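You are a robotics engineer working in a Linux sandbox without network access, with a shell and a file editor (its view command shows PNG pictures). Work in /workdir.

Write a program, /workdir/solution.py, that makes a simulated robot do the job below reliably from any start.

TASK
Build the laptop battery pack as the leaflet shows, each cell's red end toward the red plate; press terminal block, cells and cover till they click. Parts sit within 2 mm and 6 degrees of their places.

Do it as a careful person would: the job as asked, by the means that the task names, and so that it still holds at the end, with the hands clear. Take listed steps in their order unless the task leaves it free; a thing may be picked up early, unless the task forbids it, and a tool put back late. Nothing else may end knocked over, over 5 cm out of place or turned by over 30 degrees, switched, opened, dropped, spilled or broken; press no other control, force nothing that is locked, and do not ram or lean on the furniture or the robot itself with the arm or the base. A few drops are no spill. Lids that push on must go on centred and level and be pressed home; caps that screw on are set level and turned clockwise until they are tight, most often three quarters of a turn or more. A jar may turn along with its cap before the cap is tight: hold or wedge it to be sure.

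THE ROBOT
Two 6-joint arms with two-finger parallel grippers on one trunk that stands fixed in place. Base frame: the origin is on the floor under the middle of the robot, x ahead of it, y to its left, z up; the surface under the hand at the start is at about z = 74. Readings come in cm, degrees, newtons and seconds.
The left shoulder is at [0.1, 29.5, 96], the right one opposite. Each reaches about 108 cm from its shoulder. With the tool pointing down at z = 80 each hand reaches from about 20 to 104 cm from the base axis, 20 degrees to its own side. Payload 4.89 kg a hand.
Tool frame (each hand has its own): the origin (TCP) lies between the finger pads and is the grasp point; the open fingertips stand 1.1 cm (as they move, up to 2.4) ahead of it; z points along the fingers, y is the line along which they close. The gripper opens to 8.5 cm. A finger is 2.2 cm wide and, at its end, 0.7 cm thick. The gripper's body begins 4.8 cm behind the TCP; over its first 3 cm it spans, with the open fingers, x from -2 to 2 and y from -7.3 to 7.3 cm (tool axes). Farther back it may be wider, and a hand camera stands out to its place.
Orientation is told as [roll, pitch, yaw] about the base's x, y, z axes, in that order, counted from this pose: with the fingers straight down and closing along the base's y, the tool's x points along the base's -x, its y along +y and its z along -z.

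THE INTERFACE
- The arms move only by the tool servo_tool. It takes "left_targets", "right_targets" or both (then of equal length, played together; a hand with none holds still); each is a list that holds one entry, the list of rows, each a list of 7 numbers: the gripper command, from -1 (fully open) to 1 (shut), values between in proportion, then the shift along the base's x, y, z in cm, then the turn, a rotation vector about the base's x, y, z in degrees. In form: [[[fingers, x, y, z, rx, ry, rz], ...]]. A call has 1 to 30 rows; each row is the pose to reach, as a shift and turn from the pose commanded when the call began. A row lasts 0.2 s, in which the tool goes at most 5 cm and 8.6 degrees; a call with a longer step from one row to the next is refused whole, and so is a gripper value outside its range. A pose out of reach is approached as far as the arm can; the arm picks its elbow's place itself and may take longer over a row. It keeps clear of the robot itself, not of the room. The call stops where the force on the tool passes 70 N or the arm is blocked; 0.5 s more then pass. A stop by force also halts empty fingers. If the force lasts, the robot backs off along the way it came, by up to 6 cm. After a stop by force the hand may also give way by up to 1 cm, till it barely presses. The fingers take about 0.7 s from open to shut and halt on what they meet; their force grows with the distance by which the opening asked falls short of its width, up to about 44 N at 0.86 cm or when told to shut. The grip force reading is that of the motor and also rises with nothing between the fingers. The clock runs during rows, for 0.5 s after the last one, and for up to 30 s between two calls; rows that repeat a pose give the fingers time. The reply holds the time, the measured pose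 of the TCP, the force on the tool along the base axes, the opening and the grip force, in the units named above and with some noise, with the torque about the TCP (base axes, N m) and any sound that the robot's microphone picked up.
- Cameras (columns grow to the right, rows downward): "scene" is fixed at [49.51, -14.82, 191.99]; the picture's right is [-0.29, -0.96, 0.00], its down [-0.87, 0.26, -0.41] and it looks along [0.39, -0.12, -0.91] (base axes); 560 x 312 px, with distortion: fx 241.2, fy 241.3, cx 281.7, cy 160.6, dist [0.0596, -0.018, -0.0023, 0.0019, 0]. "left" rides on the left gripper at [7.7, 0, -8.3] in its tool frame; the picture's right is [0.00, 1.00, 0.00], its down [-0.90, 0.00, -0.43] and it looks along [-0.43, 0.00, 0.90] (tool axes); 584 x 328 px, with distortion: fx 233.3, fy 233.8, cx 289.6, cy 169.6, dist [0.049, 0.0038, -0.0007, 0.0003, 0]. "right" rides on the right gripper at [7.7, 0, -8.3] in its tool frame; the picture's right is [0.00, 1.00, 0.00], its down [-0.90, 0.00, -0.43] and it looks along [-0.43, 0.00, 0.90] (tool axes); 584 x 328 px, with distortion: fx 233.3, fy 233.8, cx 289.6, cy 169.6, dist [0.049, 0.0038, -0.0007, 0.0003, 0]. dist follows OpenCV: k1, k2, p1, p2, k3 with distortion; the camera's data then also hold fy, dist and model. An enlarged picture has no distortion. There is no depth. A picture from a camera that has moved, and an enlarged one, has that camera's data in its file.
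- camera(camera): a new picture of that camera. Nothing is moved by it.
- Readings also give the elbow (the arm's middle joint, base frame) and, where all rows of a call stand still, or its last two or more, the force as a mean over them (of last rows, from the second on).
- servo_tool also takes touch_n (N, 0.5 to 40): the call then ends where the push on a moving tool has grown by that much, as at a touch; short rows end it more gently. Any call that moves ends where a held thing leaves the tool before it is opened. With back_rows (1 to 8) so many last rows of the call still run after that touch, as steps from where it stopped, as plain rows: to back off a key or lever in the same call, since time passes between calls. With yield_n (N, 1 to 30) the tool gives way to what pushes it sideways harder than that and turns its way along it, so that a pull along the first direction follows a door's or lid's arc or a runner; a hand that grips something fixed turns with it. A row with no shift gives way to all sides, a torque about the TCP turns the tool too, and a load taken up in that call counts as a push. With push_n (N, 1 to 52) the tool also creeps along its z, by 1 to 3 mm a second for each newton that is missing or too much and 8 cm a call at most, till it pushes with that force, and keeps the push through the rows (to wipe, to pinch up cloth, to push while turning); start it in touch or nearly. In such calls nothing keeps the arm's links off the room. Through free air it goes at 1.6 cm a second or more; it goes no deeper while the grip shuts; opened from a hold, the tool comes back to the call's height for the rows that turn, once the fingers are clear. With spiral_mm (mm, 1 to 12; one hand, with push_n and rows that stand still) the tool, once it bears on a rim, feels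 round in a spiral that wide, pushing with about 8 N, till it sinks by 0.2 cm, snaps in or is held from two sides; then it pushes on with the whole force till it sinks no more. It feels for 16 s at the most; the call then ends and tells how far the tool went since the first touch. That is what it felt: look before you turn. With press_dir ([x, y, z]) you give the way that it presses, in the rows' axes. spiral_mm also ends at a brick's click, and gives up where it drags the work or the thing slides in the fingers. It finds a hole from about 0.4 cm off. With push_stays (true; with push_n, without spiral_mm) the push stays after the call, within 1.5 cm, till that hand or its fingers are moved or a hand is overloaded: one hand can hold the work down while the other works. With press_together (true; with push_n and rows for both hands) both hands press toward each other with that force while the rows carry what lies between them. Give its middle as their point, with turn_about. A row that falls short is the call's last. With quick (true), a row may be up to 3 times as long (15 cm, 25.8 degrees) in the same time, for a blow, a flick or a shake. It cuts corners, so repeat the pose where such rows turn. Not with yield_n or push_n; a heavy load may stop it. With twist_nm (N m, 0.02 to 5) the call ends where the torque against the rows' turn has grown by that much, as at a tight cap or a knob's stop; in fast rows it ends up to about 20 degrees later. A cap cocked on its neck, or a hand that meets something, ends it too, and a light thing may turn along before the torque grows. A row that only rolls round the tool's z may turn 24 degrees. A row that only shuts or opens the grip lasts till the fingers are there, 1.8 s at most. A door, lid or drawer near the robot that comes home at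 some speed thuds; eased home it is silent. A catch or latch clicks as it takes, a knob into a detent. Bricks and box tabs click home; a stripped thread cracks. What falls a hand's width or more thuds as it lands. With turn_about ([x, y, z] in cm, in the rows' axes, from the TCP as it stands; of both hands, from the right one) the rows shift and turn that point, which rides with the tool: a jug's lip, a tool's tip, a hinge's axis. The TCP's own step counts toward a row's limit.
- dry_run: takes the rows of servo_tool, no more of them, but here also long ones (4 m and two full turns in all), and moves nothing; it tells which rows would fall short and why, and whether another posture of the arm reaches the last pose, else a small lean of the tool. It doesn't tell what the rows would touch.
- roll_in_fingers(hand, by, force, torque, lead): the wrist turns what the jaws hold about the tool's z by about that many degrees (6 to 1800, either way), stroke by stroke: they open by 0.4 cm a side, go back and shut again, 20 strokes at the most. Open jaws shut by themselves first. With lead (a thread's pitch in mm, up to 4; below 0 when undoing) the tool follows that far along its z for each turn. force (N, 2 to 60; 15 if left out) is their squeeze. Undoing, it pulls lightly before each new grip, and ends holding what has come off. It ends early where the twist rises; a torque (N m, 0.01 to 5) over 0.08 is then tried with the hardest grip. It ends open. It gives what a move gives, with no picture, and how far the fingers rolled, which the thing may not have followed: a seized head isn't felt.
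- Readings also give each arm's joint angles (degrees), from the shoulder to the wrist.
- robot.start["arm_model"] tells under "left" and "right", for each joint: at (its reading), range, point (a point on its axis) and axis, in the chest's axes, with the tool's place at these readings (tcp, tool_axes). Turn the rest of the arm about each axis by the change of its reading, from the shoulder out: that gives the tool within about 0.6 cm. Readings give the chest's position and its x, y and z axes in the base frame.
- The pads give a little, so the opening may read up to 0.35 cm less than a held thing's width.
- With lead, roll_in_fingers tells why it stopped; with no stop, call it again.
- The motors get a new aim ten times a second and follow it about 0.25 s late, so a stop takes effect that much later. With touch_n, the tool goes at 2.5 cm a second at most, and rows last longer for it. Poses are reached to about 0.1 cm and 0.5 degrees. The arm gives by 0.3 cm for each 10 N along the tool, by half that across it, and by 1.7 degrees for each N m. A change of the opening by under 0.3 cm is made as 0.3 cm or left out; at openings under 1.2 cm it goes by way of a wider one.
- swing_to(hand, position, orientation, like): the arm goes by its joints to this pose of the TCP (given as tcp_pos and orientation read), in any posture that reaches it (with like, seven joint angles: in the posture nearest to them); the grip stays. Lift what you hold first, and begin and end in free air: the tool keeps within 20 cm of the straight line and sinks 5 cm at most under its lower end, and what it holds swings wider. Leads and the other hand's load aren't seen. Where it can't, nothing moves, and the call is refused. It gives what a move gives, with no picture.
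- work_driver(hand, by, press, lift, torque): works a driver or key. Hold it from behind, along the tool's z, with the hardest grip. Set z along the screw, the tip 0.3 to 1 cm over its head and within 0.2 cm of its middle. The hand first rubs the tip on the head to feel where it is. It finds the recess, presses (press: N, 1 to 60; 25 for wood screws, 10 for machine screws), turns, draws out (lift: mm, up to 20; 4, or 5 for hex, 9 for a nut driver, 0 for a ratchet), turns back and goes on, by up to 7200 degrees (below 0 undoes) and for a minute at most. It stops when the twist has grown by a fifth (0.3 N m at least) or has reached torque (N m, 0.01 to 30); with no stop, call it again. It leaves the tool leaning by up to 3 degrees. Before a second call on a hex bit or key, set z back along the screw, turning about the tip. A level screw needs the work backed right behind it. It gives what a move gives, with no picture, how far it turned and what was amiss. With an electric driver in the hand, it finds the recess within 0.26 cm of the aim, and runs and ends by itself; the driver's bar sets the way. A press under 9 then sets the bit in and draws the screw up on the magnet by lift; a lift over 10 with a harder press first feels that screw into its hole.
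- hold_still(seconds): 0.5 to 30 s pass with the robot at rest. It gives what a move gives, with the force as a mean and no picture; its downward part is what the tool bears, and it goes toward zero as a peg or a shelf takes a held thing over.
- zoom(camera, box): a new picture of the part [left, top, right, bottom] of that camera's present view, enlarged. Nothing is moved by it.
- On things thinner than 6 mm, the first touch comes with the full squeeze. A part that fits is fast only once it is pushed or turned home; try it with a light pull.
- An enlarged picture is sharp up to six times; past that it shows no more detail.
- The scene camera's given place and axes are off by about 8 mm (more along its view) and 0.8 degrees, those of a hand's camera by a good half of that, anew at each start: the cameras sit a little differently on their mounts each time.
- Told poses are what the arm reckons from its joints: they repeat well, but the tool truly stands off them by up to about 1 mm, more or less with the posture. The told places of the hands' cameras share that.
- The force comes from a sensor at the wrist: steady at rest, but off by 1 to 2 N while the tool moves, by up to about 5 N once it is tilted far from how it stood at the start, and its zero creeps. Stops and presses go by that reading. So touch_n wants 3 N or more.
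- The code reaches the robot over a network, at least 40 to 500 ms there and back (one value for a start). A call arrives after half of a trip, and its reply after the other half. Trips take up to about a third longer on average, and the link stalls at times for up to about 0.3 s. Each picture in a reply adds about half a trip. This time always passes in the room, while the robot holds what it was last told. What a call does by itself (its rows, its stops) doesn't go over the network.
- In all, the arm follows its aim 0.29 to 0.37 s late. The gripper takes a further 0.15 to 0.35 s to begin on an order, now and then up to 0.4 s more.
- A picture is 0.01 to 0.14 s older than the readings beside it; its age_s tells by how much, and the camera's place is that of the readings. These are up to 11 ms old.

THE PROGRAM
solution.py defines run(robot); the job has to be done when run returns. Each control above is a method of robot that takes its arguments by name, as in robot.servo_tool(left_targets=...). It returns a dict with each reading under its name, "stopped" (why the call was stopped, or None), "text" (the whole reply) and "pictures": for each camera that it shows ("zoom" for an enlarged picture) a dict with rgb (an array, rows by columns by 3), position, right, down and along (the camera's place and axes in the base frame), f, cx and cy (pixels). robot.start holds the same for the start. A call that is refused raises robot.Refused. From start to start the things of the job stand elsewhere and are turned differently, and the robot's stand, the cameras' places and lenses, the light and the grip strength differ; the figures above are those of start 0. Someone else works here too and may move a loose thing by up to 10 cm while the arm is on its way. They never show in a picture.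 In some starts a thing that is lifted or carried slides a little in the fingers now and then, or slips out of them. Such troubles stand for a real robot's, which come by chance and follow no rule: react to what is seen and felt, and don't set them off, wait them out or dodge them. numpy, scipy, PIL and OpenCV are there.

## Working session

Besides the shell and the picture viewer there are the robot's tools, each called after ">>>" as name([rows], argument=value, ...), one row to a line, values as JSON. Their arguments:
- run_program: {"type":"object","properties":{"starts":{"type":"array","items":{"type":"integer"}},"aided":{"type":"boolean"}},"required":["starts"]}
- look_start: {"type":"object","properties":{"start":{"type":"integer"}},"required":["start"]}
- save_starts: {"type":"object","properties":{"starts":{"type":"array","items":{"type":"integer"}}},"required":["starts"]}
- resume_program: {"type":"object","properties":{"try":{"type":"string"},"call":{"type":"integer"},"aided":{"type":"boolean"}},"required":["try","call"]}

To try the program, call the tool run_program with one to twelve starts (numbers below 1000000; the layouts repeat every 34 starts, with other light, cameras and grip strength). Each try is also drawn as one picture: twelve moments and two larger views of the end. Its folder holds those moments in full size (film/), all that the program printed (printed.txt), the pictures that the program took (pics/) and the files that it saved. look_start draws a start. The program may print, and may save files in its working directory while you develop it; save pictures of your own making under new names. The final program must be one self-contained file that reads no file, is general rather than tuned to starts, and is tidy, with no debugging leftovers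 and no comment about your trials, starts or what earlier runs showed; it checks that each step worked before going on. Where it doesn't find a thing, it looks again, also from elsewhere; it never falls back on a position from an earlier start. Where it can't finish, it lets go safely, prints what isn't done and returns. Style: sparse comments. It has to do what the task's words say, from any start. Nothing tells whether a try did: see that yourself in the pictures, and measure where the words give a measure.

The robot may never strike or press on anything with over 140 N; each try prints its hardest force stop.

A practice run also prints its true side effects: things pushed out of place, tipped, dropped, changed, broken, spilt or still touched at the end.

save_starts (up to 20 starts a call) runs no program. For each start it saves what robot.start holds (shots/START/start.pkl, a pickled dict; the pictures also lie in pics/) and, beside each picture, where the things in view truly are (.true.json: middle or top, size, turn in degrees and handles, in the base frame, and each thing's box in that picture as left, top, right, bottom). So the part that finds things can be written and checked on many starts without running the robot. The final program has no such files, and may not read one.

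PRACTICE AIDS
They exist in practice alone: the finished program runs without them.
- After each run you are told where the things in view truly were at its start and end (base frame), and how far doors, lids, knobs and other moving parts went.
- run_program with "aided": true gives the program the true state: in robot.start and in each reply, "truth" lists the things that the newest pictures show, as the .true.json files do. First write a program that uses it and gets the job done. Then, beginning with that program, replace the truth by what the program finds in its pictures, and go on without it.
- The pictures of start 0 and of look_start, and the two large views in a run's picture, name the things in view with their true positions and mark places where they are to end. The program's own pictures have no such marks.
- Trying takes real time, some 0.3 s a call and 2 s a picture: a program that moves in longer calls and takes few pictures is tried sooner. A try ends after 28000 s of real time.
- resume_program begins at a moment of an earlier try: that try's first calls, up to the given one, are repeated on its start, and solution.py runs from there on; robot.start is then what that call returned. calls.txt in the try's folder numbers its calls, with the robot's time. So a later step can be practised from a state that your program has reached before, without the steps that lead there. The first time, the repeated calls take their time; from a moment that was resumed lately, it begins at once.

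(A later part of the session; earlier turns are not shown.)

```bash
cd /workdir && sed -n 1,380p dev/p3_work.py
```

```text
# ---------------------------------------------------------------- choosing a hold

BITE = {CELL: 1.16, COVER: 0.95, BLOCK: 0.45}
AXES = np.r_[np.eye(3), -np.eye(3)]


class Hold:
    """A way to take a part, in the part's own frame. The z of face is the side that is to be up afterwards,
    its y the line of the jaws. use: "fit" it, "stand" it on edge with the other hand, "roll" it over
    or set it "aside"."""

    def __init__(self, grip, face, width, slack, use):
        self.grip, self.face, self.width, self.use = grip, face, width, use
        self.opening = max(width + slack, 1.25)

    def centred(self, held):
        """The part's pose in the grip frame once the jaws have centred and squared it."""
        return Pose(held.p * (1, 0, 1), turned(swing(held.R @ self.face.R[:, 1], (0, 1, 0))) @ held.R)


def holds(part, pose):
    """Yields (effort, hold) for the ways to take a part that lies so."""
    for up, across, slack in product(AXES, AXES, (1.4, 0.6)):
        if (pose.R @ up)[2] < 0.55 or up @ across:
            continue
        face = Pose((0, 0, 0), np.c_[np.cross(across, up), across, up])
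        length, width, height = 2 * np.abs(face.R.T @ part.half)
        if width > 7:
            continue
        tips, tight = at(z=tip_depth(width)), 0.5 * (slack < 1)
        proper = up[2] > 0 and across[0 if part is BLOCK else 1] != 0
        shifts = np.array([0, -0.5, 0.5, -1, 1, -1.7, 1.7][:7 if part is CELL else 5]) * max(0.5, length * 0.17)
        if height < 0.5:
            shifts = np.r_[shifts, 0.6 - length / 2, length / 2 - 0.6]
        rolls = (0, -3, 3, -6, 6) if part is COVER else (0,)
        for shift, lean, roll in product(shifts, (0, -10, 10, -25, 25, -38, 38), rolls):
            bite = min(BITE.get(part, 0.7), height - 0.05) - 1.1 * abs(np.sin(np.radians(lean)))
            grip = face @ at(shift, 0, height / 2 - bite, 0, lean, roll) @ tips
            use = "aside"
            if proper and abs(lean) <= 10 and (part is not BLOCK or shift == lean == 0):
                use = "fit"
            elif height < 0.5 and across[2] and lean == 0 and length / 2 - shift > 2.6:
                use = "stand"
            effort = 6 * (1 - up[2]) + 6 * (use == "aside") + 0.3 * abs(shift) + 0.06 * abs(lean) + 0.4 * abs(roll)
            yield effort + tight + 0.05 * (pose @ grip).tilt, Hold(grip, face, width, slack, use)
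        if height < 0.5:
            # A corner of the fingertips reaches down between ribs.
            grip = face @ at(0, 0, 0.05 - height / 2, 0, 40) @ at(-1.1) @ tips
            yield 15.5 + tight, Hold(grip, face, width, slack, "aside")
        if part is BLOCK:
            # Taken with the hand leaning one way and set down leaning the other, it rolls onto its next side.
            for lean in (55, -35):
                side, (sine, cosine) = np.sign(lean), np.abs(at(yaw=lean).R[1, :2])
                x, z = max(1.1 * cosine + 0.1, length - 0.75), max(1.1 * sine + 0.1, height - 0.75)
                grip = face @ at(side * (x - length / 2), 0, z - height / 2, 0, lean) @ tips
                after = face @ at(pitch=90 * side)
                yield 6 * (1 - after.R[2, 2]) + 7.5 + tight, Hold(grip, after, width, slack, "roll")


def surface(part):
    """Points all over a part and along a cell's axis, in its own frame."""
    if part is CELL:
        ring = [(0, 0)] + [(CELL_RADIUS * np.cos(a), CELL_RADIUS * np.sin(a))
                           for a in np.radians(np.arange(0, 360, 20))]
        return np.array([(x, y, z) for x in np.linspace(-1, 1, 18) * part.half[0] for y, z in ring])
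    points = np.array(list(product(*(np.linspace(-h, h, int(h / 0.2) + 2) for h in part.half))))
    return points[(np.abs(points) > part.half - 1e-6).any(1)]


def shell_surface():
    along, across = np.arange(-11.3, 13.4, 0.35), np.arange(-2.25, 3.3, 0.35)
    return np.array([(x, y, 0) for x in np.arange(-12.5, 14.6, 0.5) for y in np.arange(-3.2, 4.3, 0.5)]
                    + [(x, y, RIB_TOP) for x in along for y in (-2.25, 0, 2.25, 3.2) if x < 10.3 or y not in (0, 2.25)]
                    + [(x, y, RIB_TOP) for x in (-11.3, 13.3) for y in across
                       if x < 0 or abs(y - SHELL_MIDDLE[1]) > 1.4]
                    + [(x, y, RIB_TOP) for x in along[along > 12] for y in (-0.95, 1.9)]
                    + [(x, y, 1.5) for x in (-11.0, 13.0) for y in (-1.9, 2.85)])


def resemblance(grip, other):
    """How likely a grip is to fail where the other one did."""
    same_line = abs(grip.R[:, 1] @ other.R[:, 1]) > 0.9 and grip.R[:, 2] @ other.R[:, 2] > 0.88
    return 0.5 * grip.near(other, 0.3, 5) + 0.5 * same_line * np.exp(-np.sum((grip.p - other.p) ** 2) / 6)


def finger_corners(opening):
    boxes = [(low + high) / 2 + corners(1, 1, -1, 1) * (high - low) / 2 for low, high in finger_boxes(opening)]
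    return np.concatenate([box * (1, side, 1) for box in boxes for side in (-1, 1)])


def room_for(grip, openings, cloud):
    """How near the fingers come to these points; below 0 where they would be in the way."""
    q = grip.inv() @ cloud
    q[:, 1] = np.abs(q[:, 1])
    room = 1.0
    for low, high in (box for opening in openings for box in finger_boxes(opening)):
        room = np.maximum(low - q, q - high).max(1).min(initial=room)
    return room


# ---------------------------------------------------------------- the job

STEPS = [(RED, at(10.5, 0.05, 0.85, 90)), (BLUE, at(-10.5, 0.05, 0.85, 90)),
         (LINK, at(3.5, 0.05, 0.85, 90)), (LINK, at(-3.5, 0.05, 0.85, 90)),
         (BOARD, at(0, CHANNEL_Y, 0.85)), (BLOCK, at(12.75, 0.475, 0.75, 90)),
         *((CELL, at(bay * PLATE_PITCH, row * ROW_Y, 0.92)) for row in (1, -1) for bay in (-1, 0, 1)),
         (COVER, at(*SHELL_MIDDLE, 1.45))]
PARTS = (COVER, CELL, RED, BLUE, LINK, BOARD, BLOCK)
CLICKING = (BLOCK, CELL, COVER)
CARRY_HEIGHT = 3.3
FULL_DEPTH = -0.07
TURNING_ROOM = ((-22, -14), (28, 6))
MAP_SCALE = 4
PARKED = at(40, 38, 112)
ARM_LEEWAY = 2.0
HAND_POINTS = [(-8, 0, 9), (0, -4.5, 6), (0, 4.5, 6), (0, 0, 1)]


class Missed(Exception):
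    """A try that did not work out; it can be made again."""


class Blocked(Missed):
    """The part would not go into its seat."""


class Unseated(Missed):
    """The part was let go at its seat but does not sit in it."""


def alike(part, pose):
    """The poses in which a part is as good as in this one."""
    return [pose] if part in CLICKING else [pose, pose @ at(yaw=180)]


def follow_marks(view, shell):
    """The shell's pose, brought up to date by those of its marks that the view shows."""
    rows, misses = [np.diag([0.2, 0.2, 3.0])], [np.zeros(3)]
    for point, ray in read_marks(view, shell):
        eye, way = shell.inv() @ view.camera.p, shell.R.T @ view.camera.R @ (*ray, 1)
        rows.append([[1, 0, -point[1]], [0, 1, point[0]]])
        misses.append((eye - way * eye[2] / way[2] - point)[:2])
    x, y, turn = np.linalg.lstsq(np.concatenate(rows), np.concatenate(misses), rcond=None)[0]
    return shell @ at(x, y, 0, np.degrees(turn))


def in_hand(part, held, view):
    """The held part's pose in the grip frame, after whatever sliding the view shows."""
    grip, views = view.grip, [view.unmasked()]
    firm, share = track(part, grip @ held, views, (0.01, 0.05, 0.01, 0.1, 0.1, 0.3), (0.25, 0.12), grip.R)
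    slid, better = track(part, firm, views, (0.15, 0.002, 0.2, 0.1, 6, 0.05), (0.4, 0.25, 0.12), grip.R)
    return grip.inv() @ (slid if better > share + 0.12 else firm)


def lies_in(part, pose, seat):
    """Whether a part lies so near its seat that it needs no more than a press."""
    if part not in CLICKING:
        return any(pose.near(way, 0.17, 5) for way in alike(part, seat))
    off = seat.inv() @ pose
    return np.hypot(*off.p[:2]) < 0.3 and off.p[2] < 0.6 and np.linalg.norm(seat.turn_to(pose)) < 6


class Builder:
    def __init__(self, robot):
        self.hand, self.helper = Hand(robot, "right"), Hand(robot, "left")
        self.shell = self.points = self.clutter = self.load = None
        self.leads = {part: [] for part in PARTS}
        self.done, self.landed, self.bad_grips = [], [], []
        self.unseated = self.bumps = 0

    @property
    def bench_z(self):
        return self.shell.p[2] - FLOOR

    def inward(self, pose):
        """The pose, drawn in to where the hand can turn without its camera meeting anything."""
        x, y, z = self.shell.inv() @ pose.p
        return Pose(self.shell @ (*np.clip((x, y), *TURNING_ROOM), z), pose.R)

    def clearance(self, points):
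        """How far these points stay from the wall, the leaflet, the shelf and the boxes on the bench."""
        x, y, z = (self.shell.inv() @ points).T
        shelf, boxes = np.max([28.5 - x, 27 + y, z - 15.5], axis=0), np.max([28 + x, 11 - y, z - 12], axis=0)
        return np.min([57 - x, 19 + 0.7 * z - y, shelf, boxes])

    def arm_intrudes(self, grip):
        """How far the wrist or the forearm comes into the space that is kept clear round the furniture."""
        limbs = self.hand.limbs(grip)
        return max(8 - self.clearance(limbs), self.shell.p[2] + 11 - limbs[:, 2].min(), 0)

    def intrudes(self, grip):
        return max(4 - self.clearance(grip @ HAND_POINTS), self.arm_intrudes(grip))

    def sticks_out(self, grip):
        """How far the camera stands beyond the open part of the bench; much more where anything intrudes."""
        camera = (self.shell.inv() @ self.hand.camera_at(grip).p)[:2]
        return float(np.linalg.norm(camera - np.clip(camera, (-27, -22), (44, 12))) + 12 * self.intrudes(grip))

    def go(self, *poses, hand=None, **options):
        if (hand or self.hand).move(*poses, **options):
            self.bumps += 1
            raise (Missed if self.bumps < 5 else Failed)("the hand met something on its way")

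    def go_clear(self, *poses, step=4.0):
        """Goes through the poses, on the way higher up or farther out if the arm needs that to pass."""
        hand = self.hand
        for rise in (0, 4, 8, 12):
            way = [pose.raised(rise) for pose in poses] + [poses[-1]]
            path = [hand.posed(aim) for aim in hand.steps(map(hand.numbers, way), step)]
            if any(map(hand.cramped, path)):
                way = path = [hand.uncramped(pose) for pose in path]
            if max(map(self.arm_intrudes, path)) < ARM_LEEWAY:
                break
        self.go(*way, step=step)

    def travel(self, pose):
        """Empty-handed: up, across and down."""
        hand = self.hand
        start = hand.commanded
        height = max(self.bench_z + 7, min(start.p[2], pose.p[2]))
        way = [p.raised(max(height - p.p[2], 0)) for p in (start, pose)]
        if abs(hand.numbers(pose)[5] - hand.aim[5]) > 25:
            way[1:1] = [self.inward(p) for p in way]
        self.go_clear(*way, pose)

    def lift(self, height):
        self.hand.move(self.hand.commanded @ at(z=height), step=1.5)

    def outlook(self, point, distance):
        """A pose that looks down on a point, leaning out where that is far."""
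        for pitch in range(14, -31, -4):
            grip = self.hand.facing(point, 0, pitch, distance)
            if self.hand.reaches(grip, 1.6):
                break
        return grip

    def survey(self, close=False):
        """Looks the bench over; notes where it is bare and, for each kind of part, where one seems to lie."""
        hand, views = self.hand, []
        hand.aim_fingers(1.4)
        columns, rows, distance = ((-22, -4, 14, 32), (-16, -4, 9), 27) if close else ((-17, 21), (-12, 9), 37)
        if (self.shell.inv() @ hand.pose.p)[0] > 0:
            columns = columns[::-1]
        for k, x in enumerate(columns):
            for y in rows[::-1 if k % 2 else 1]:
                middle = at(*(self.shell @ (x, y, -FLOOR)))
                self.travel(self.outlook(middle @ (distance / 6, 0, 0), distance))
                views.append(hand.look(middle @ corners(0.38 * distance, 0.65 * distance)))
        area = (self.shell @ at(6, -1.5, -FLOOR), 38, 21.5)
        rgb, self.points, seen = mosaic(views, *area, MAP_SCALE)
        shade = np.log(cv2.blur(rgb, (3, 3)) + 6)
        shade -= np.median(shade, axis=(0, 1))
        self.clutter = np.float32(~seen | (np.ptp(shade, axis=2) > 0.13) | (np.abs(shade[..., 1]) > 0.4))
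        self.clutter[self.beneath(self.shell @ at(*SHELL_MIDDLE), (13.5, 3.6))] = 3.0
        for part in PARTS:
            found = spot(part, views, *area) if self.wanted(part) else []
            self.leads[part] = sorted(((self.rank(part, pose, score), pose) for score, pose in found),
                                      key=lambda lead: -lead[0])

    def beneath(self, pose, half):
        return (np.abs(pose.levelled().inv() @ self.points)[..., :2] < half).all(2)

    def rank(self, part, pose, score):
        """Discounts look-alikes. One on the shell goes first, then the cell that could soonest roll off the bench."""
        x, y, _ = self.shell.inv() @ pose.p
        in_line = part is CELL and abs(pose.R[:, 0] @ self.shell.R[:, 1]) < 0.2
        if any(kind is part and np.hypot((x - seat.p[0]) / (2.5 if in_line else 1), y - seat.p[1]) < 1.0
               for kind, seat in self.done + self.landed):
            return 0.0
        on_shell = abs(x - SHELL_MIDDLE[0]) < 15.0 and abs(y - SHELL_MIDDLE[1]) < 3.6
        if part in (CELL, LINK) and on_shell:
            return 1.5 * score
        if part is CELL:
            return min(score, 0.7) - 0.002 * y
        other = COVER if part is BLOCK else CELL
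        on_other = any(value > 0.65 and (np.abs(lead.inv() @ pose.p) < other.half + (0, 0, 9)).all()
                       for value, lead in self.leads[other])
        return score * (0.6 if y > 16.5 or on_other or part is BLOCK and on_shell else 1.0)

    def is_fitted(self, pose):
        """Whether a part that is in its seat already takes up this place."""
        return any((np.abs((self.shell @ seat).inv() @ pose.p) < part.half + 0.2).all()
                   for part, seat in self.done + self.landed)

    def wanted(self, part):
        """The seats for this kind of part that are still to be filled."""
        return [seat for kind, seat in STEPS if kind is part and (kind, seat) not in self.done]

    def solid(self):
        """Points on the shell and on the parts in it."""
        return self.shell @ np.concatenate([shell_surface()]
                                           + [seat @ surface(part) for part, seat in self.done + self.landed])

    def identify(self, part, views, rough, *hints):
        seats = [self.shell @ seat for kind, seat in STEPS if kind is part]
        near = [seat for seat in seats if np.linalg.norm((seat.p - rough.p)[:2]) < 2.5]
        return recognise(part, views, rough, [*hints, *near], self.bench_z, self.solid())

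    def obstacles(self, near, views):
        """Points on the shell and on the parts around this place."""
        cloud = [self.solid()]
        for part in PARTS:
            for score, pose in self.leads[part][:len(self.wanted(part))]:
                if score > 0.5 and 0.7 < np.linalg.norm((pose.p - near)[:2]) < part.half[0] + 7:
                    seen, share = track(part, pose, views, (0.5, 0.5, 0.4, 1, 3, 5)) if views else (pose, 0)
                    cloud.append((seen if share > 0.6 else pose) @ surface(part))
        cloud = np.concatenate(cloud)
        return cloud[np.linalg.norm(cloud - near, axis=1) < 11]

    def feasible(self, pose, options):
        """Yields (effort, hold) for those holds on a part lying so that the arm can take clear of the bench."""
        hand = self.hand
        for effort, hold in options:
            grip = pose @ hold.grip
            rise = max(self.bench_z + 0.06 - (grip @ finger_corners(hold.width))[:, 2].min(), 0)
            grip = grip.raised(rise)
            hold.grip = pose.inv() @ grip
            if (rise < 0.5 and hand.camera_at(grip).p[2] > self.bench_z + 4.3
                    and all(hand.reaches(p, 0.4) and self.arm_intrudes(p) < ARM_LEEWAY
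                            for p in (grip, grip @ at(z=3.5)))):
                yield effort + 4 * rise + 0.25 * self.sticks_out(grip) + 0.006 * abs(grip.yaw), hold

    def awkwardness(self, part, pose):
        """The least effort of a hold that gets a part lying so nearer to being fitted."""
        useful = (option for option in holds(part, pose) if option[1].use != "aside")
        return min((effort for effort, _ in self.feasible(pose, useful)), default=50.0)

    def choose_hold(self, part, pose, views, stay=False):
        """The easiest hold that leaves the fingers room."""
        options = [(effort + (stay and not self.hand.pose.near(pose @ hold.grip @ at(z=3.5), 1.5, 15))
                    + 6 * sum(resemblance(pose @ hold.grip, bad) for bad in self.bad_grips), hold)
                   for effort, hold in self.feasible(pose, holds(part, pose))]
        if not options:
            raise Missed(f"the {part.name} is out of reach")
        cloud, best = self.obstacles(pose.p, views), (np.inf, None)
        for effort, hold in sorted(options, key=lambda option: option[0]):
            if effort > best[0]:
                break
            room = room_for(pose @ hold.grip, (hold.opening, hold.width), cloud)
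            effort += 6 * max(0.25 - room, 0) + 10 * (room < 0)
            if effort < best[0]:
                best = (effort, hold)
        return best[1]

    def examine(self, part, pose):
        """Looks at a part from one side or two; gives the views, its pose and how well they agree."""
        hand, views, seen = self.hand, [], pose
        side = np.sign(at(yaw=pose.yaw).R[:, 1] @ (self.shell.p - pose.p)) or 1.0
        grips = [[at(*pose.p[:2], self.bench_z + 10.5, pose.yaw) @ at(0, y * side, 0, turn) @ at(2)
                  for y in (9, -8, 16)] for turn in (0, 180)]
        first, second, spare = min(grips, key=lambda g: 0.01 * abs(g[0].yaw) + self.sticks_out(g[0]))
        hand.aim_fingers(1.4)
        for station in (first, spare if self.intrudes(second) else second):
            self.travel(hand.within_reach(station))
            views.append(hand.look(pose @ part.box(2.0), self.shell))
            seen, share = self.identify(part, views, pose, seen)
            if (share < 0.25
                    or share > 0.8 and part in CLICKING and seen.tilt < 5 and lowest(part, seen) < self.bench_z + 0.25):
                break
        return views, seen, share

    def approach(self, part, pose):
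        """Gives the part's pose and a hold on it, from just above it. One that has fallen into a seat is left there."""
        hand = self.hand
        sides, pose, share = self.examine(part, pose)
        views = sides
        for _ in range(4):
            if part is not COVER and self.is_fitted(pose):
                break
            for seat in self.wanted(part):
                if share > 0.45 and lies_in(part, pose, self.shell @ seat) and self.unseated < 2:
                    self.landed.append((part, seat))
                    return None
            if share < (0.65 if part is BLOCK else 0.5) or agreement(part, pose, views[-1:]) < 0.3:
                break
            hold = self.choose_hold(part, pose, views, stay=views != sides)
            above = pose @ hold.grip @ at(z=3.5)
            hand.aim_fingers(hold.opening)
```

```bash
cd /workdir && sed -n 381,750p dev/p3_work.py
```

```text
            if views != sides and hand.pose.near(above, 1.5, 15):
                return pose, hold
            try:
                self.travel(above)
            except Missed:
                self.bad_grips.append(pose @ hold.grip)
                raise
            if not hand.pose.near(above, 1.0, 5):
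                self.bad_grips.append(pose @ hold.grip)
            views = sides + [hand.look(pose @ part.box(2.0 if part is CELL else 1.2), self.shell)]
            pose, share = self.identify(part, views, pose)
        return None

    def find(self, part, seat):
        """Follows the leads to such a part, looking the bench over anew when they come to nothing."""
        tried = []
        for search, tries in (("known", 1), ("wide", 2), ("wide", 4), ("close", 6), ("close", 6)):
            if search != "known":
                self.survey(search == "close")
            leads = self.leads[part]
            leads.sort(key=lambda lead: -lead[0] * 0.7 ** sum(np.linalg.norm(lead[1].p - place) < 2.5
                                                              for place in tried))
            for _ in range(tries):
                found = None
                if (part, seat) not in self.landed and leads and leads[0][0] > 0:
                    tried.append(leads[0][1].p)
                    found = self.approach(part, leads.pop(0)[1])
                if found or (part, seat) in self.landed:
                    return found
        raise Failed(f"the {part.name} was not found")

    def take(self, part, pose, hold):
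        """Grips the part and lifts it; gives its pose in the grip frame."""
        hand, grip = self.hand, pose @ hold.grip
        flat = part not in CLICKING and abs(hold.face.R[1, 2]) > 0.5
        hand.follow_reading()
        self.go(grip @ at(z=2.0))
        if hand.touch(grip @ at(z=-0.3 * flat), 4.0, 0.3) and flat:
            hand.press(3.0)
        if hand.pose.near(grip, 0.3 + 0.1 * flat, 3):
            if hand.grasp(hold.width, flat * (hold.width - 0.45)):
                held = hold.centred(hand.pose.inv() @ pose)
                self.load = (part, held, hold)
                if not hand.touch(hand.commanded @ at(z=1.2), 15.0, 0.4):
                    if lowest(part, pose) < self.bench_z + 0.25 and pose.tilt < 3:
                        self.clutter[self.beneath(pose, part.half[:2] + 1.0)] = 0.0
                    return held
            hand.set_opening(hold.opening)
        self.bad_grips.append(grip)
        raise Missed(f"the {part.name} was not gripped")

    def crowding(self, half_x, half_y):
        """For each point of the bench, how much stands within these distances of it."""
        return cv2.blur(self.clutter, (int(2 * half_x * MAP_SCALE) | 1, int(2 * half_y * MAP_SCALE) | 1))

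    def route(self, part, start, end):
        """Where to turn and where to come in from, so that a part that slips is likely to fall on bare mat."""
        places = (self.shell.inv() @ self.points)[..., :2]
        turns = places[::4, ::4].reshape(-1, 2)
        turns = turns[(np.clip(turns, *TURNING_ROOM) == turns).all(1)]
        start_xy, end_xy = ((self.shell.inv() @ pose.p)[:2] for pose in (start, end))
        passing, turning = (self.crowding(k * part.half[0] + 1, k * part.half[0] + 1) for k in (0.5, 0.85))

        def look_up(values, xy):
            column, row = np.moveaxis(np.round((xy - places[0, 0]) * MAP_SCALE).astype(int), -1, 0)
            return values[np.clip(row, 0, values.shape[0] - 1), np.clip(column, 0, values.shape[1] - 1)]

        def leg(a, b):
            along = a + (b - a) * np.linspace(0, 1, 25)[:, None, None]
            return (look_up(passing, along).mean(0) + 0.12) * np.linalg.norm(b - a, axis=-1) / 3.0

        rows, options = abs(wrap(end.yaw - start.yaw)) / 8 + 1, []
        for lane in (-5.5, 6.5):
            beside = np.array([end_xy[0], lane])
            cost = (leg(start_xy, turns) + rows * look_up(turning, turns)
                    + leg(turns, beside) + leg(beside[None], end_xy))
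            options.append((cost.min(), turns[cost.argmin()], beside))
        return [self.shell @ (*xy, 0) for xy in min(options, key=lambda option: option[0])[1:]]

    def carry(self, part, held, goal, into_shell=False):
        """Takes the held part, just clear of everything, to above the goal."""
        start, end = (p.raised(max(self.bench_z + CARRY_HEIGHT - lowest(part, p), 0))
                      for p in (self.hand.commanded @ held, goal))
        stops = [(self.inward(start).p, start), (self.inward(end).p, end)]
        if into_shell:
            turn, beside = (end.p, end.p) if part is COVER else self.route(part, start, end)
            stops = [(turn, start), (turn, end), (beside, end)]
        way = [start, *(Pose((*place[:2], max(start.p[2], end.p[2])), pose.R) for place, pose in stops), end]
        self.go_clear(*(self.hand.within_reach(p @ held.inv()) for p in way[:-1]), end @ held.inv(), step=3.0)
        return end

    def let_go(self, width):
        self.hand.set_opening(max(1.4, width + 0.45))
        self.lift(4.0)

    def out_of_range(self, hand, reach):
        """For each point of the bench, how far it lies outside the ring in which the arm works with ease."""
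        distance = np.linalg.norm((self.points - hand.shoulder)[..., :2], axis=2)
        return np.abs(distance - np.clip(distance, 34, reach))

    def free_spot(self, half_x, half_y, effort):
        """The point that has bare mat this far around it at the least effort, and the whole effort there."""
        x, y = np.moveaxis(self.shell.inv() @ self.points, -1, 0)[:2]
        effort = (effort + 64 * half_x * half_y * self.crowding(half_x, half_y)
                  + 3 * np.maximum(np.abs(x - 3) - 24, 0) + 3 * np.maximum(np.abs(y + 3) - 11, 0))
        return self.points[np.unravel_index(effort.argmin(), effort.shape)], effort.min()

    def set_aside(self, part, held, hold):
        """Puts the held part down on bare mat, where it can be taken properly."""
        hand = self.hand
        now = hand.commanded @ held
        distance = np.linalg.norm((self.points - now.p)[..., :2], axis=2)
        effort, ways = 0.1 * distance + 20 * (distance < 3) + self.out_of_range(hand, 80), []
        for _ in range(6):
            place, bother = self.free_spot(part.half[0] + 1.8, part.half[1] + 2.6, effort)
            effort = effort + 100 * (np.linalg.norm(self.points - place, axis=2) < 7)
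            for turn in range(0, 360, 30):
                way = at(*place, self.shell.yaw + turn) @ hold.face.inv()
                way = way.raised(self.bench_z - lowest(part, way))
                if part is BLOCK or abs(way.R[:, 0] @ self.shell.R[:, 1]) < 0.3:
                    grip = way @ held.inv()
                    fails = not hand.reaches(grip.raised(4)) or self.arm_intrudes(grip @ at(z=2)) > ARM_LEEWAY
                    ways.append((bother + 300 * fails + 3 * self.sticks_out(grip) + 4 * self.awkwardness(part, way)
                                 + 0.02 * np.linalg.norm(now.turn_to(way)), way))
        goal = min(ways, key=lambda option: option[0])[1]
        self.carry(part, held, goal)
        self.go(goal.raised(1.0) @ held.inv(), step=1.5)
        hand.touch(goal.raised(-0.6) @ held.inv())
        self.let_go(hold.width + 0.5)
        self.leads[part].insert(0, (2.0, goal))

    def stand_on_edge(self, part, held, hold):
        """The left hand takes the end of a part that lay flat and rolls it a quarter turn; the right takes it anew."""
        hand, helper, thickness = self.hand, self.helper, 2 * part.half[1]
        far = self.out_of_range(hand, 78) + self.out_of_range(helper, 90)
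        place, _ = self.free_spot(3.5, 3.5, 10 * far + 0.1 * np.linalg.norm(self.points - hand.pose.p, axis=2))
        heading = np.degrees(np.arctan2(*(helper.shoulder - place)[1::-1]))
        self.carry(part, held, at(*place[:2], self.bench_z + 6, heading, -35) @ hold.face.inv())
        end = at(part.half[0] - min(0.45 * part.half[0], 2.0) + tip_depth(thickness), pitch=90)
        side = min((90, -90), key=lambda turn: (hand.pose @ held @ hold.face @ end @ at(yaw=turn) @ (-1, 0, 0))[0])
        end = end @ at(yaw=side)
        try:
            helper.aim_fingers(1.7)
            back = hand.pose @ held @ hold.face @ end @ at(z=4)
            self.go(back @ at(z=10), back, hand=helper)
            now = hand.pose @ in_hand(part, held, hand.look(hand.pose @ held @ part.box(1.0))) @ hold.face
            if helper.touch(now @ end, 6.0, 0.5) or not helper.grasp(thickness):
                raise Missed(f"the {part.name} was not handed over")
            self.let_go(hold.width + 0.3)
            self.go(helper.commanded @ at(yaw=side), hand=helper)
            hold = Hold(at(-0.3, 0, part.half[2] - 0.7 + tip_depth(thickness)), at(), thickness, 1.4, "fit")
            hand.aim_fingers(hold.opening)
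            self.go(now @ hold.grip @ at(z=2.0))
            if hand.touch(now @ hold.grip, 6.0, 0.5) or not hand.grasp(thickness):
                raise Missed(f"the {part.name} was not handed back")
            held = hold.centred(hand.pose.inv() @ now)
            self.load = (part, held, hold)
        finally:
            helper.set_opening(1.7)
            helper.move(helper.commanded @ at(z=14), PARKED)
        return held, hold

    def feel_in(self, grip, along, clear, depth):
        """Lowers the held part in small steps, shifting it where something bears it. Gives the grip that went in."""
        for shift in (0, 0.05, -0.05, 0.11, -0.11, 0.17, -0.17, 0.24, -0.24):
            way = Pose(grip.p + shift * along, grip.R)
            free = self.hand.load_at(way.raised(clear))
            heights = np.linspace(clear - 0.25, depth, int((clear - 0.25 - depth) / 0.11) + 2)
            if all(self.hand.load_at(way.raised(height)) - free < 2.2 for height in heights):
                return way
            self.go(way.raised(clear + 0.05))
        return None

    def close_over(self, grip):
        """Lowers the held cover, jiggles it under a light push till it is over all four corner posts, and presses."""
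        hand, middle, clicks = self.hand, grip.p, self.hand.clicks
        hand.touch(grip.raised(-0.3))
        for size in (1.0, 1.3, 1.6, 1.9):
            height = hand.pose.p[2] - grip.p[2]
            if height < 0.28:
                break
            if height > 0.75:
                # Its front wall stands on the plates.
                middle = middle - 0.07 * self.shell.R[:, 1]
            here = Pose((*middle[:2], hand.pose.p[2]), grip.R)
            sway = size * np.sin(np.outer(np.linspace(0, 2 * np.pi, 29)[1:], (1, 2, 0, 5))) * (0.15, 0.12, 0, 0.6)
            hand.play([hand.numbers(p) for p in (*(here @ at(*row) for row in sway), here)], push_n=6.0)
        if hand.pose.p[2] - grip.p[2] < 0.55:
            hand.press(25.0)
        return hand.clicks > clicks or hand.pose.p[2] - grip.p[2] < 0.15

    def lower(self, part, grip):
        """Lowers the held part into its seat; whether it went in. Cells and block fit tightly."""
        hand, (along, across, _) = self.hand, self.shell.R.T
        rim = 1.7 if part is CELL else 0.9 if part is COVER else RIB_TOP
        hand.follow_reading()
        self.go(grip.raised(hand.aim[2] - grip.p[2]), grip.raised(rim + 0.6), step=1.5)
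        if part is COVER:
            return self.close_over(grip)
        if part is CELL:
            depth = np.clip(self.shell.p[2] + 1.85 - (grip @ finger_corners(2 * CELL_RADIUS))[:, 2].min(), 0, 1.25)
            return self.feel_in(grip, along, rim + 0.4, depth) is not None
        if part is BLOCK:
            # First between the pocket's sides, then past its back wall; the outer sill is too low to feel.
            grip = self.feel_in(Pose(grip.p - 0.04 * along, grip.R), across, rim + 0.4, 0.6)
            grip = grip and self.feel_in(grip, along, 0.65, 0.2)
            if grip is None:
                return False
        hand.touch(grip.raised(-0.3), *((3.0, 0.15) if part is BLOCK else ()))
        if hand.pose.p[2] - grip.p[2] > 0.3 and part is not BLOCK:
            hand.play([hand.aim] * 3, push_n=9.0, spiral_mm=3.0)
        return hand.pose.p[2] - grip.p[2] < 0.3

    def insert(self, part, seat, held, hold):
        hand = self.hand
        seat = min(alike(part, seat), key=lambda s: abs((self.shell @ s @ held.inv()).yaw))
        hover = self.carry(part, held, self.shell @ seat, into_shell=True)
        for _ in range(3):
            view = hand.look(np.r_[hand.pose @ held @ part.box(0.6), self.shell @ seat @ corners(3, 3)])
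            held, self.shell = in_hand(part, held, view), follow_marks(view, self.shell)
            if self.lower(part, self.shell @ seat @ held.inv()):
                self.let_go(hold.width)
                return
            self.go(hover @ held.inv(), step=1.0)
        raise Blocked(f"the {part.name} did not go in")

    def press(self, part, seat, along, force):
        """Presses on a seated part with shut fingers; gives how far it then stands above its seat."""
        hand = self.hand
        top = (self.shell @ seat @ (along, 0, part.half[2])) + (0, 0, tip_depth(0))
        tips = min((at(*top, self.shell.yaw + turn) for turn in (0, 180)),
                   key=lambda p: abs(wrap(p.yaw - hand.pose.yaw)))
        hand.aim_fingers(0)
        self.travel(tips.raised(2.0))
        hand.touch(tips.raised(-0.5), 4.0, 0.4)
        if hand.pose.p[2] - tips.p[2] > 0.3:
            hand.press(10.0)
        if -0.3 < hand.pose.p[2] - tips.p[2] < 0.55:
            hand.press(force)
        height = hand.pose.p[2] - tips.p[2]
        self.lift(3.0)
        return height

    def press_home(self, part, seat, clicks):
        for force in (26.0, 38.0):
            height = self.press(part, seat, 0, force)
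            if not -0.4 < height < 0.05:
                raise Unseated(f"the {part.name} does not lie at its depth")
            if self.hand.clicks > clicks:
                break
        else:
            if height > FULL_DEPTH or not self.unseated:
                raise Unseated(f"the {part.name} did not click")
            print(f"No click was heard from the {part.name}, though a second look shows it in its seat at full depth.")
        if part is COVER:
            for along in (-10, 10):
                self.press(part, seat, along, 26.0)

    def sits(self, part, seat):
        """Whether a picture shows the part in its seat."""
        hand, goal = self.hand, self.shell @ seat
        yaw = min((goal.yaw + turn for turn in ((90, 270) if part is BLOCK else (0, 180))),
                  key=lambda a: abs(wrap(a - hand.pose.yaw)))
        grip = at(*goal.p[:2], self.shell.p[2] + (18 if part is COVER else 9), yaw)
        if part not in CLICKING:
            grip = grip @ at(0, 8 if (grip.inv() @ self.shell.p)[1] > 0 else -8, 0)
        hand.aim_fingers(8.5 if part in CLICKING else 1.4)
        self.travel(grip)
        view = hand.look(np.r_[goal @ part.box(1.0), goal @ corners(4, 4)], self.shell)
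        self.shell = follow_marks(view, self.shell)
        goal = self.shell @ seat
        pose, share = track(part, goal, [view], (0.1, 0.1, 0.03, 1, 0.3, 1), (0.25, 0.12))
        return share > 0.45 and pose.near(goal, 0.3, 8)

    def inspect(self):
        """Looks the pack over from above and strikes off what has left its seat; whether anything has."""
        hand, missing = self.hand, [step for step in self.done if step[0] is not BLOCK]
        hand.aim_fingers(8.5)
        for x in (0, -6, 6):
            if missing:
                self.travel(self.outlook(self.shell @ (x, 1.5, 0), 22))
                view = hand.look(self.shell @ corners(11.5, 3.5, 0, 2))
                missing = [(part, seat) for part, seat in missing if painted(view, part, self.shell @ seat) < 0.3]
        for step in missing:
            print(f"The {step[0].name} has left its seat.")
            self.done.remove(step)
        return bool(missing)

    def unload(self):
        """Frees the hand: on bare mat if it can, else on whatever is below."""
        hand = self.hand
        try:
            if hand.holding:
                self.set_aside(*self.load)
        except (Dropped, Missed, Failed):
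            if hand.holding:
                hand.empty_below = None
                hand.touch(hand.commanded.raised(self.bench_z + 2 - hand.pose.p[2]))
                self.let_go(hand.opening)
        hand.move(hand.commanded.raised(4.0), step=1.5)

    def attempt(self, part, seat, clicks):
        """One go at a step; False where the part was only set aside for a better hold."""
        found = self.find(part, seat)
        self.landed = [step for step in self.landed if step != (part, seat)]
        if found:
            pose, hold = found
            held = self.take(part, pose, hold)
            if hold.use in ("roll", "aside"):
                self.set_aside(part, held, hold)
                return False
            if hold.use == "stand":
                held, hold = self.stand_on_edge(part, held, hold)
            self.insert(part, seat, held, hold)
        if part in CLICKING:
            self.press_home(part, seat, clicks)
        if found and not self.sits(part, seat):
            raise Unseated(f"the {part.name} is not in its seat")
        return True

    def fit(self, part, seat):
        """Does a step, unless it turns out that an earlier one has to be done again."""
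        clicks, self.bad_grips, self.unseated = self.hand.clicks, [], 0
        for _ in range(18):
            try:
                if self.attempt(part, seat, clicks):
                    self.done.append((part, seat))
                    return
            except (Dropped, Missed, self.hand.robot.Refused) as trouble:
                print(str(trouble) or f"the {part.name} slipped out of the fingers", "- trying again")
                over_seat = np.linalg.norm((self.hand.pose.p - self.shell @ seat.p)[:2]) < 3
                self.unload()
                self.unseated += isinstance(trouble, Unseated)
                self.leads[part] = ([(1.0, self.shell @ seat)] if over_seat or isinstance(trouble, (Unseated, Blocked))
                                    else [])
                if isinstance(trouble, Blocked) and self.inspect():
                    return
        raise Failed(f"the {part.name} could not be fitted")

    def build(self):
        hand = self.hand
        self.helper.move(PARKED)
        hand.move(at(*hand.aim[:2], 112))
        self.shell = calibrate(hand)
        for _ in range(2 * len(STEPS)):
            part, seat = next(step for step in STEPS if step not in self.done)
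            if part is not COVER or not self.inspect():
                self.fit(part, seat)
            if len(self.done) == len(STEPS):
                return
        raise Failed("parts keep leaving their seats")

    def withdraw(self):
        self.unload()
        self.hand.aim_fingers(8.5)
        self.hand.move(self.hand.within_reach(self.hand.commanded.raised(12.0)))


def run(robot):
    builder = Builder(robot)
    try:
        builder.build()
        print("The battery pack is built.")
    except Exception as trouble:
        print(f"Stopped: {trouble}. Not fitted:", ", ".join(step[0].name for step in STEPS if step not in builder.done))
    builder.withdraw()
```

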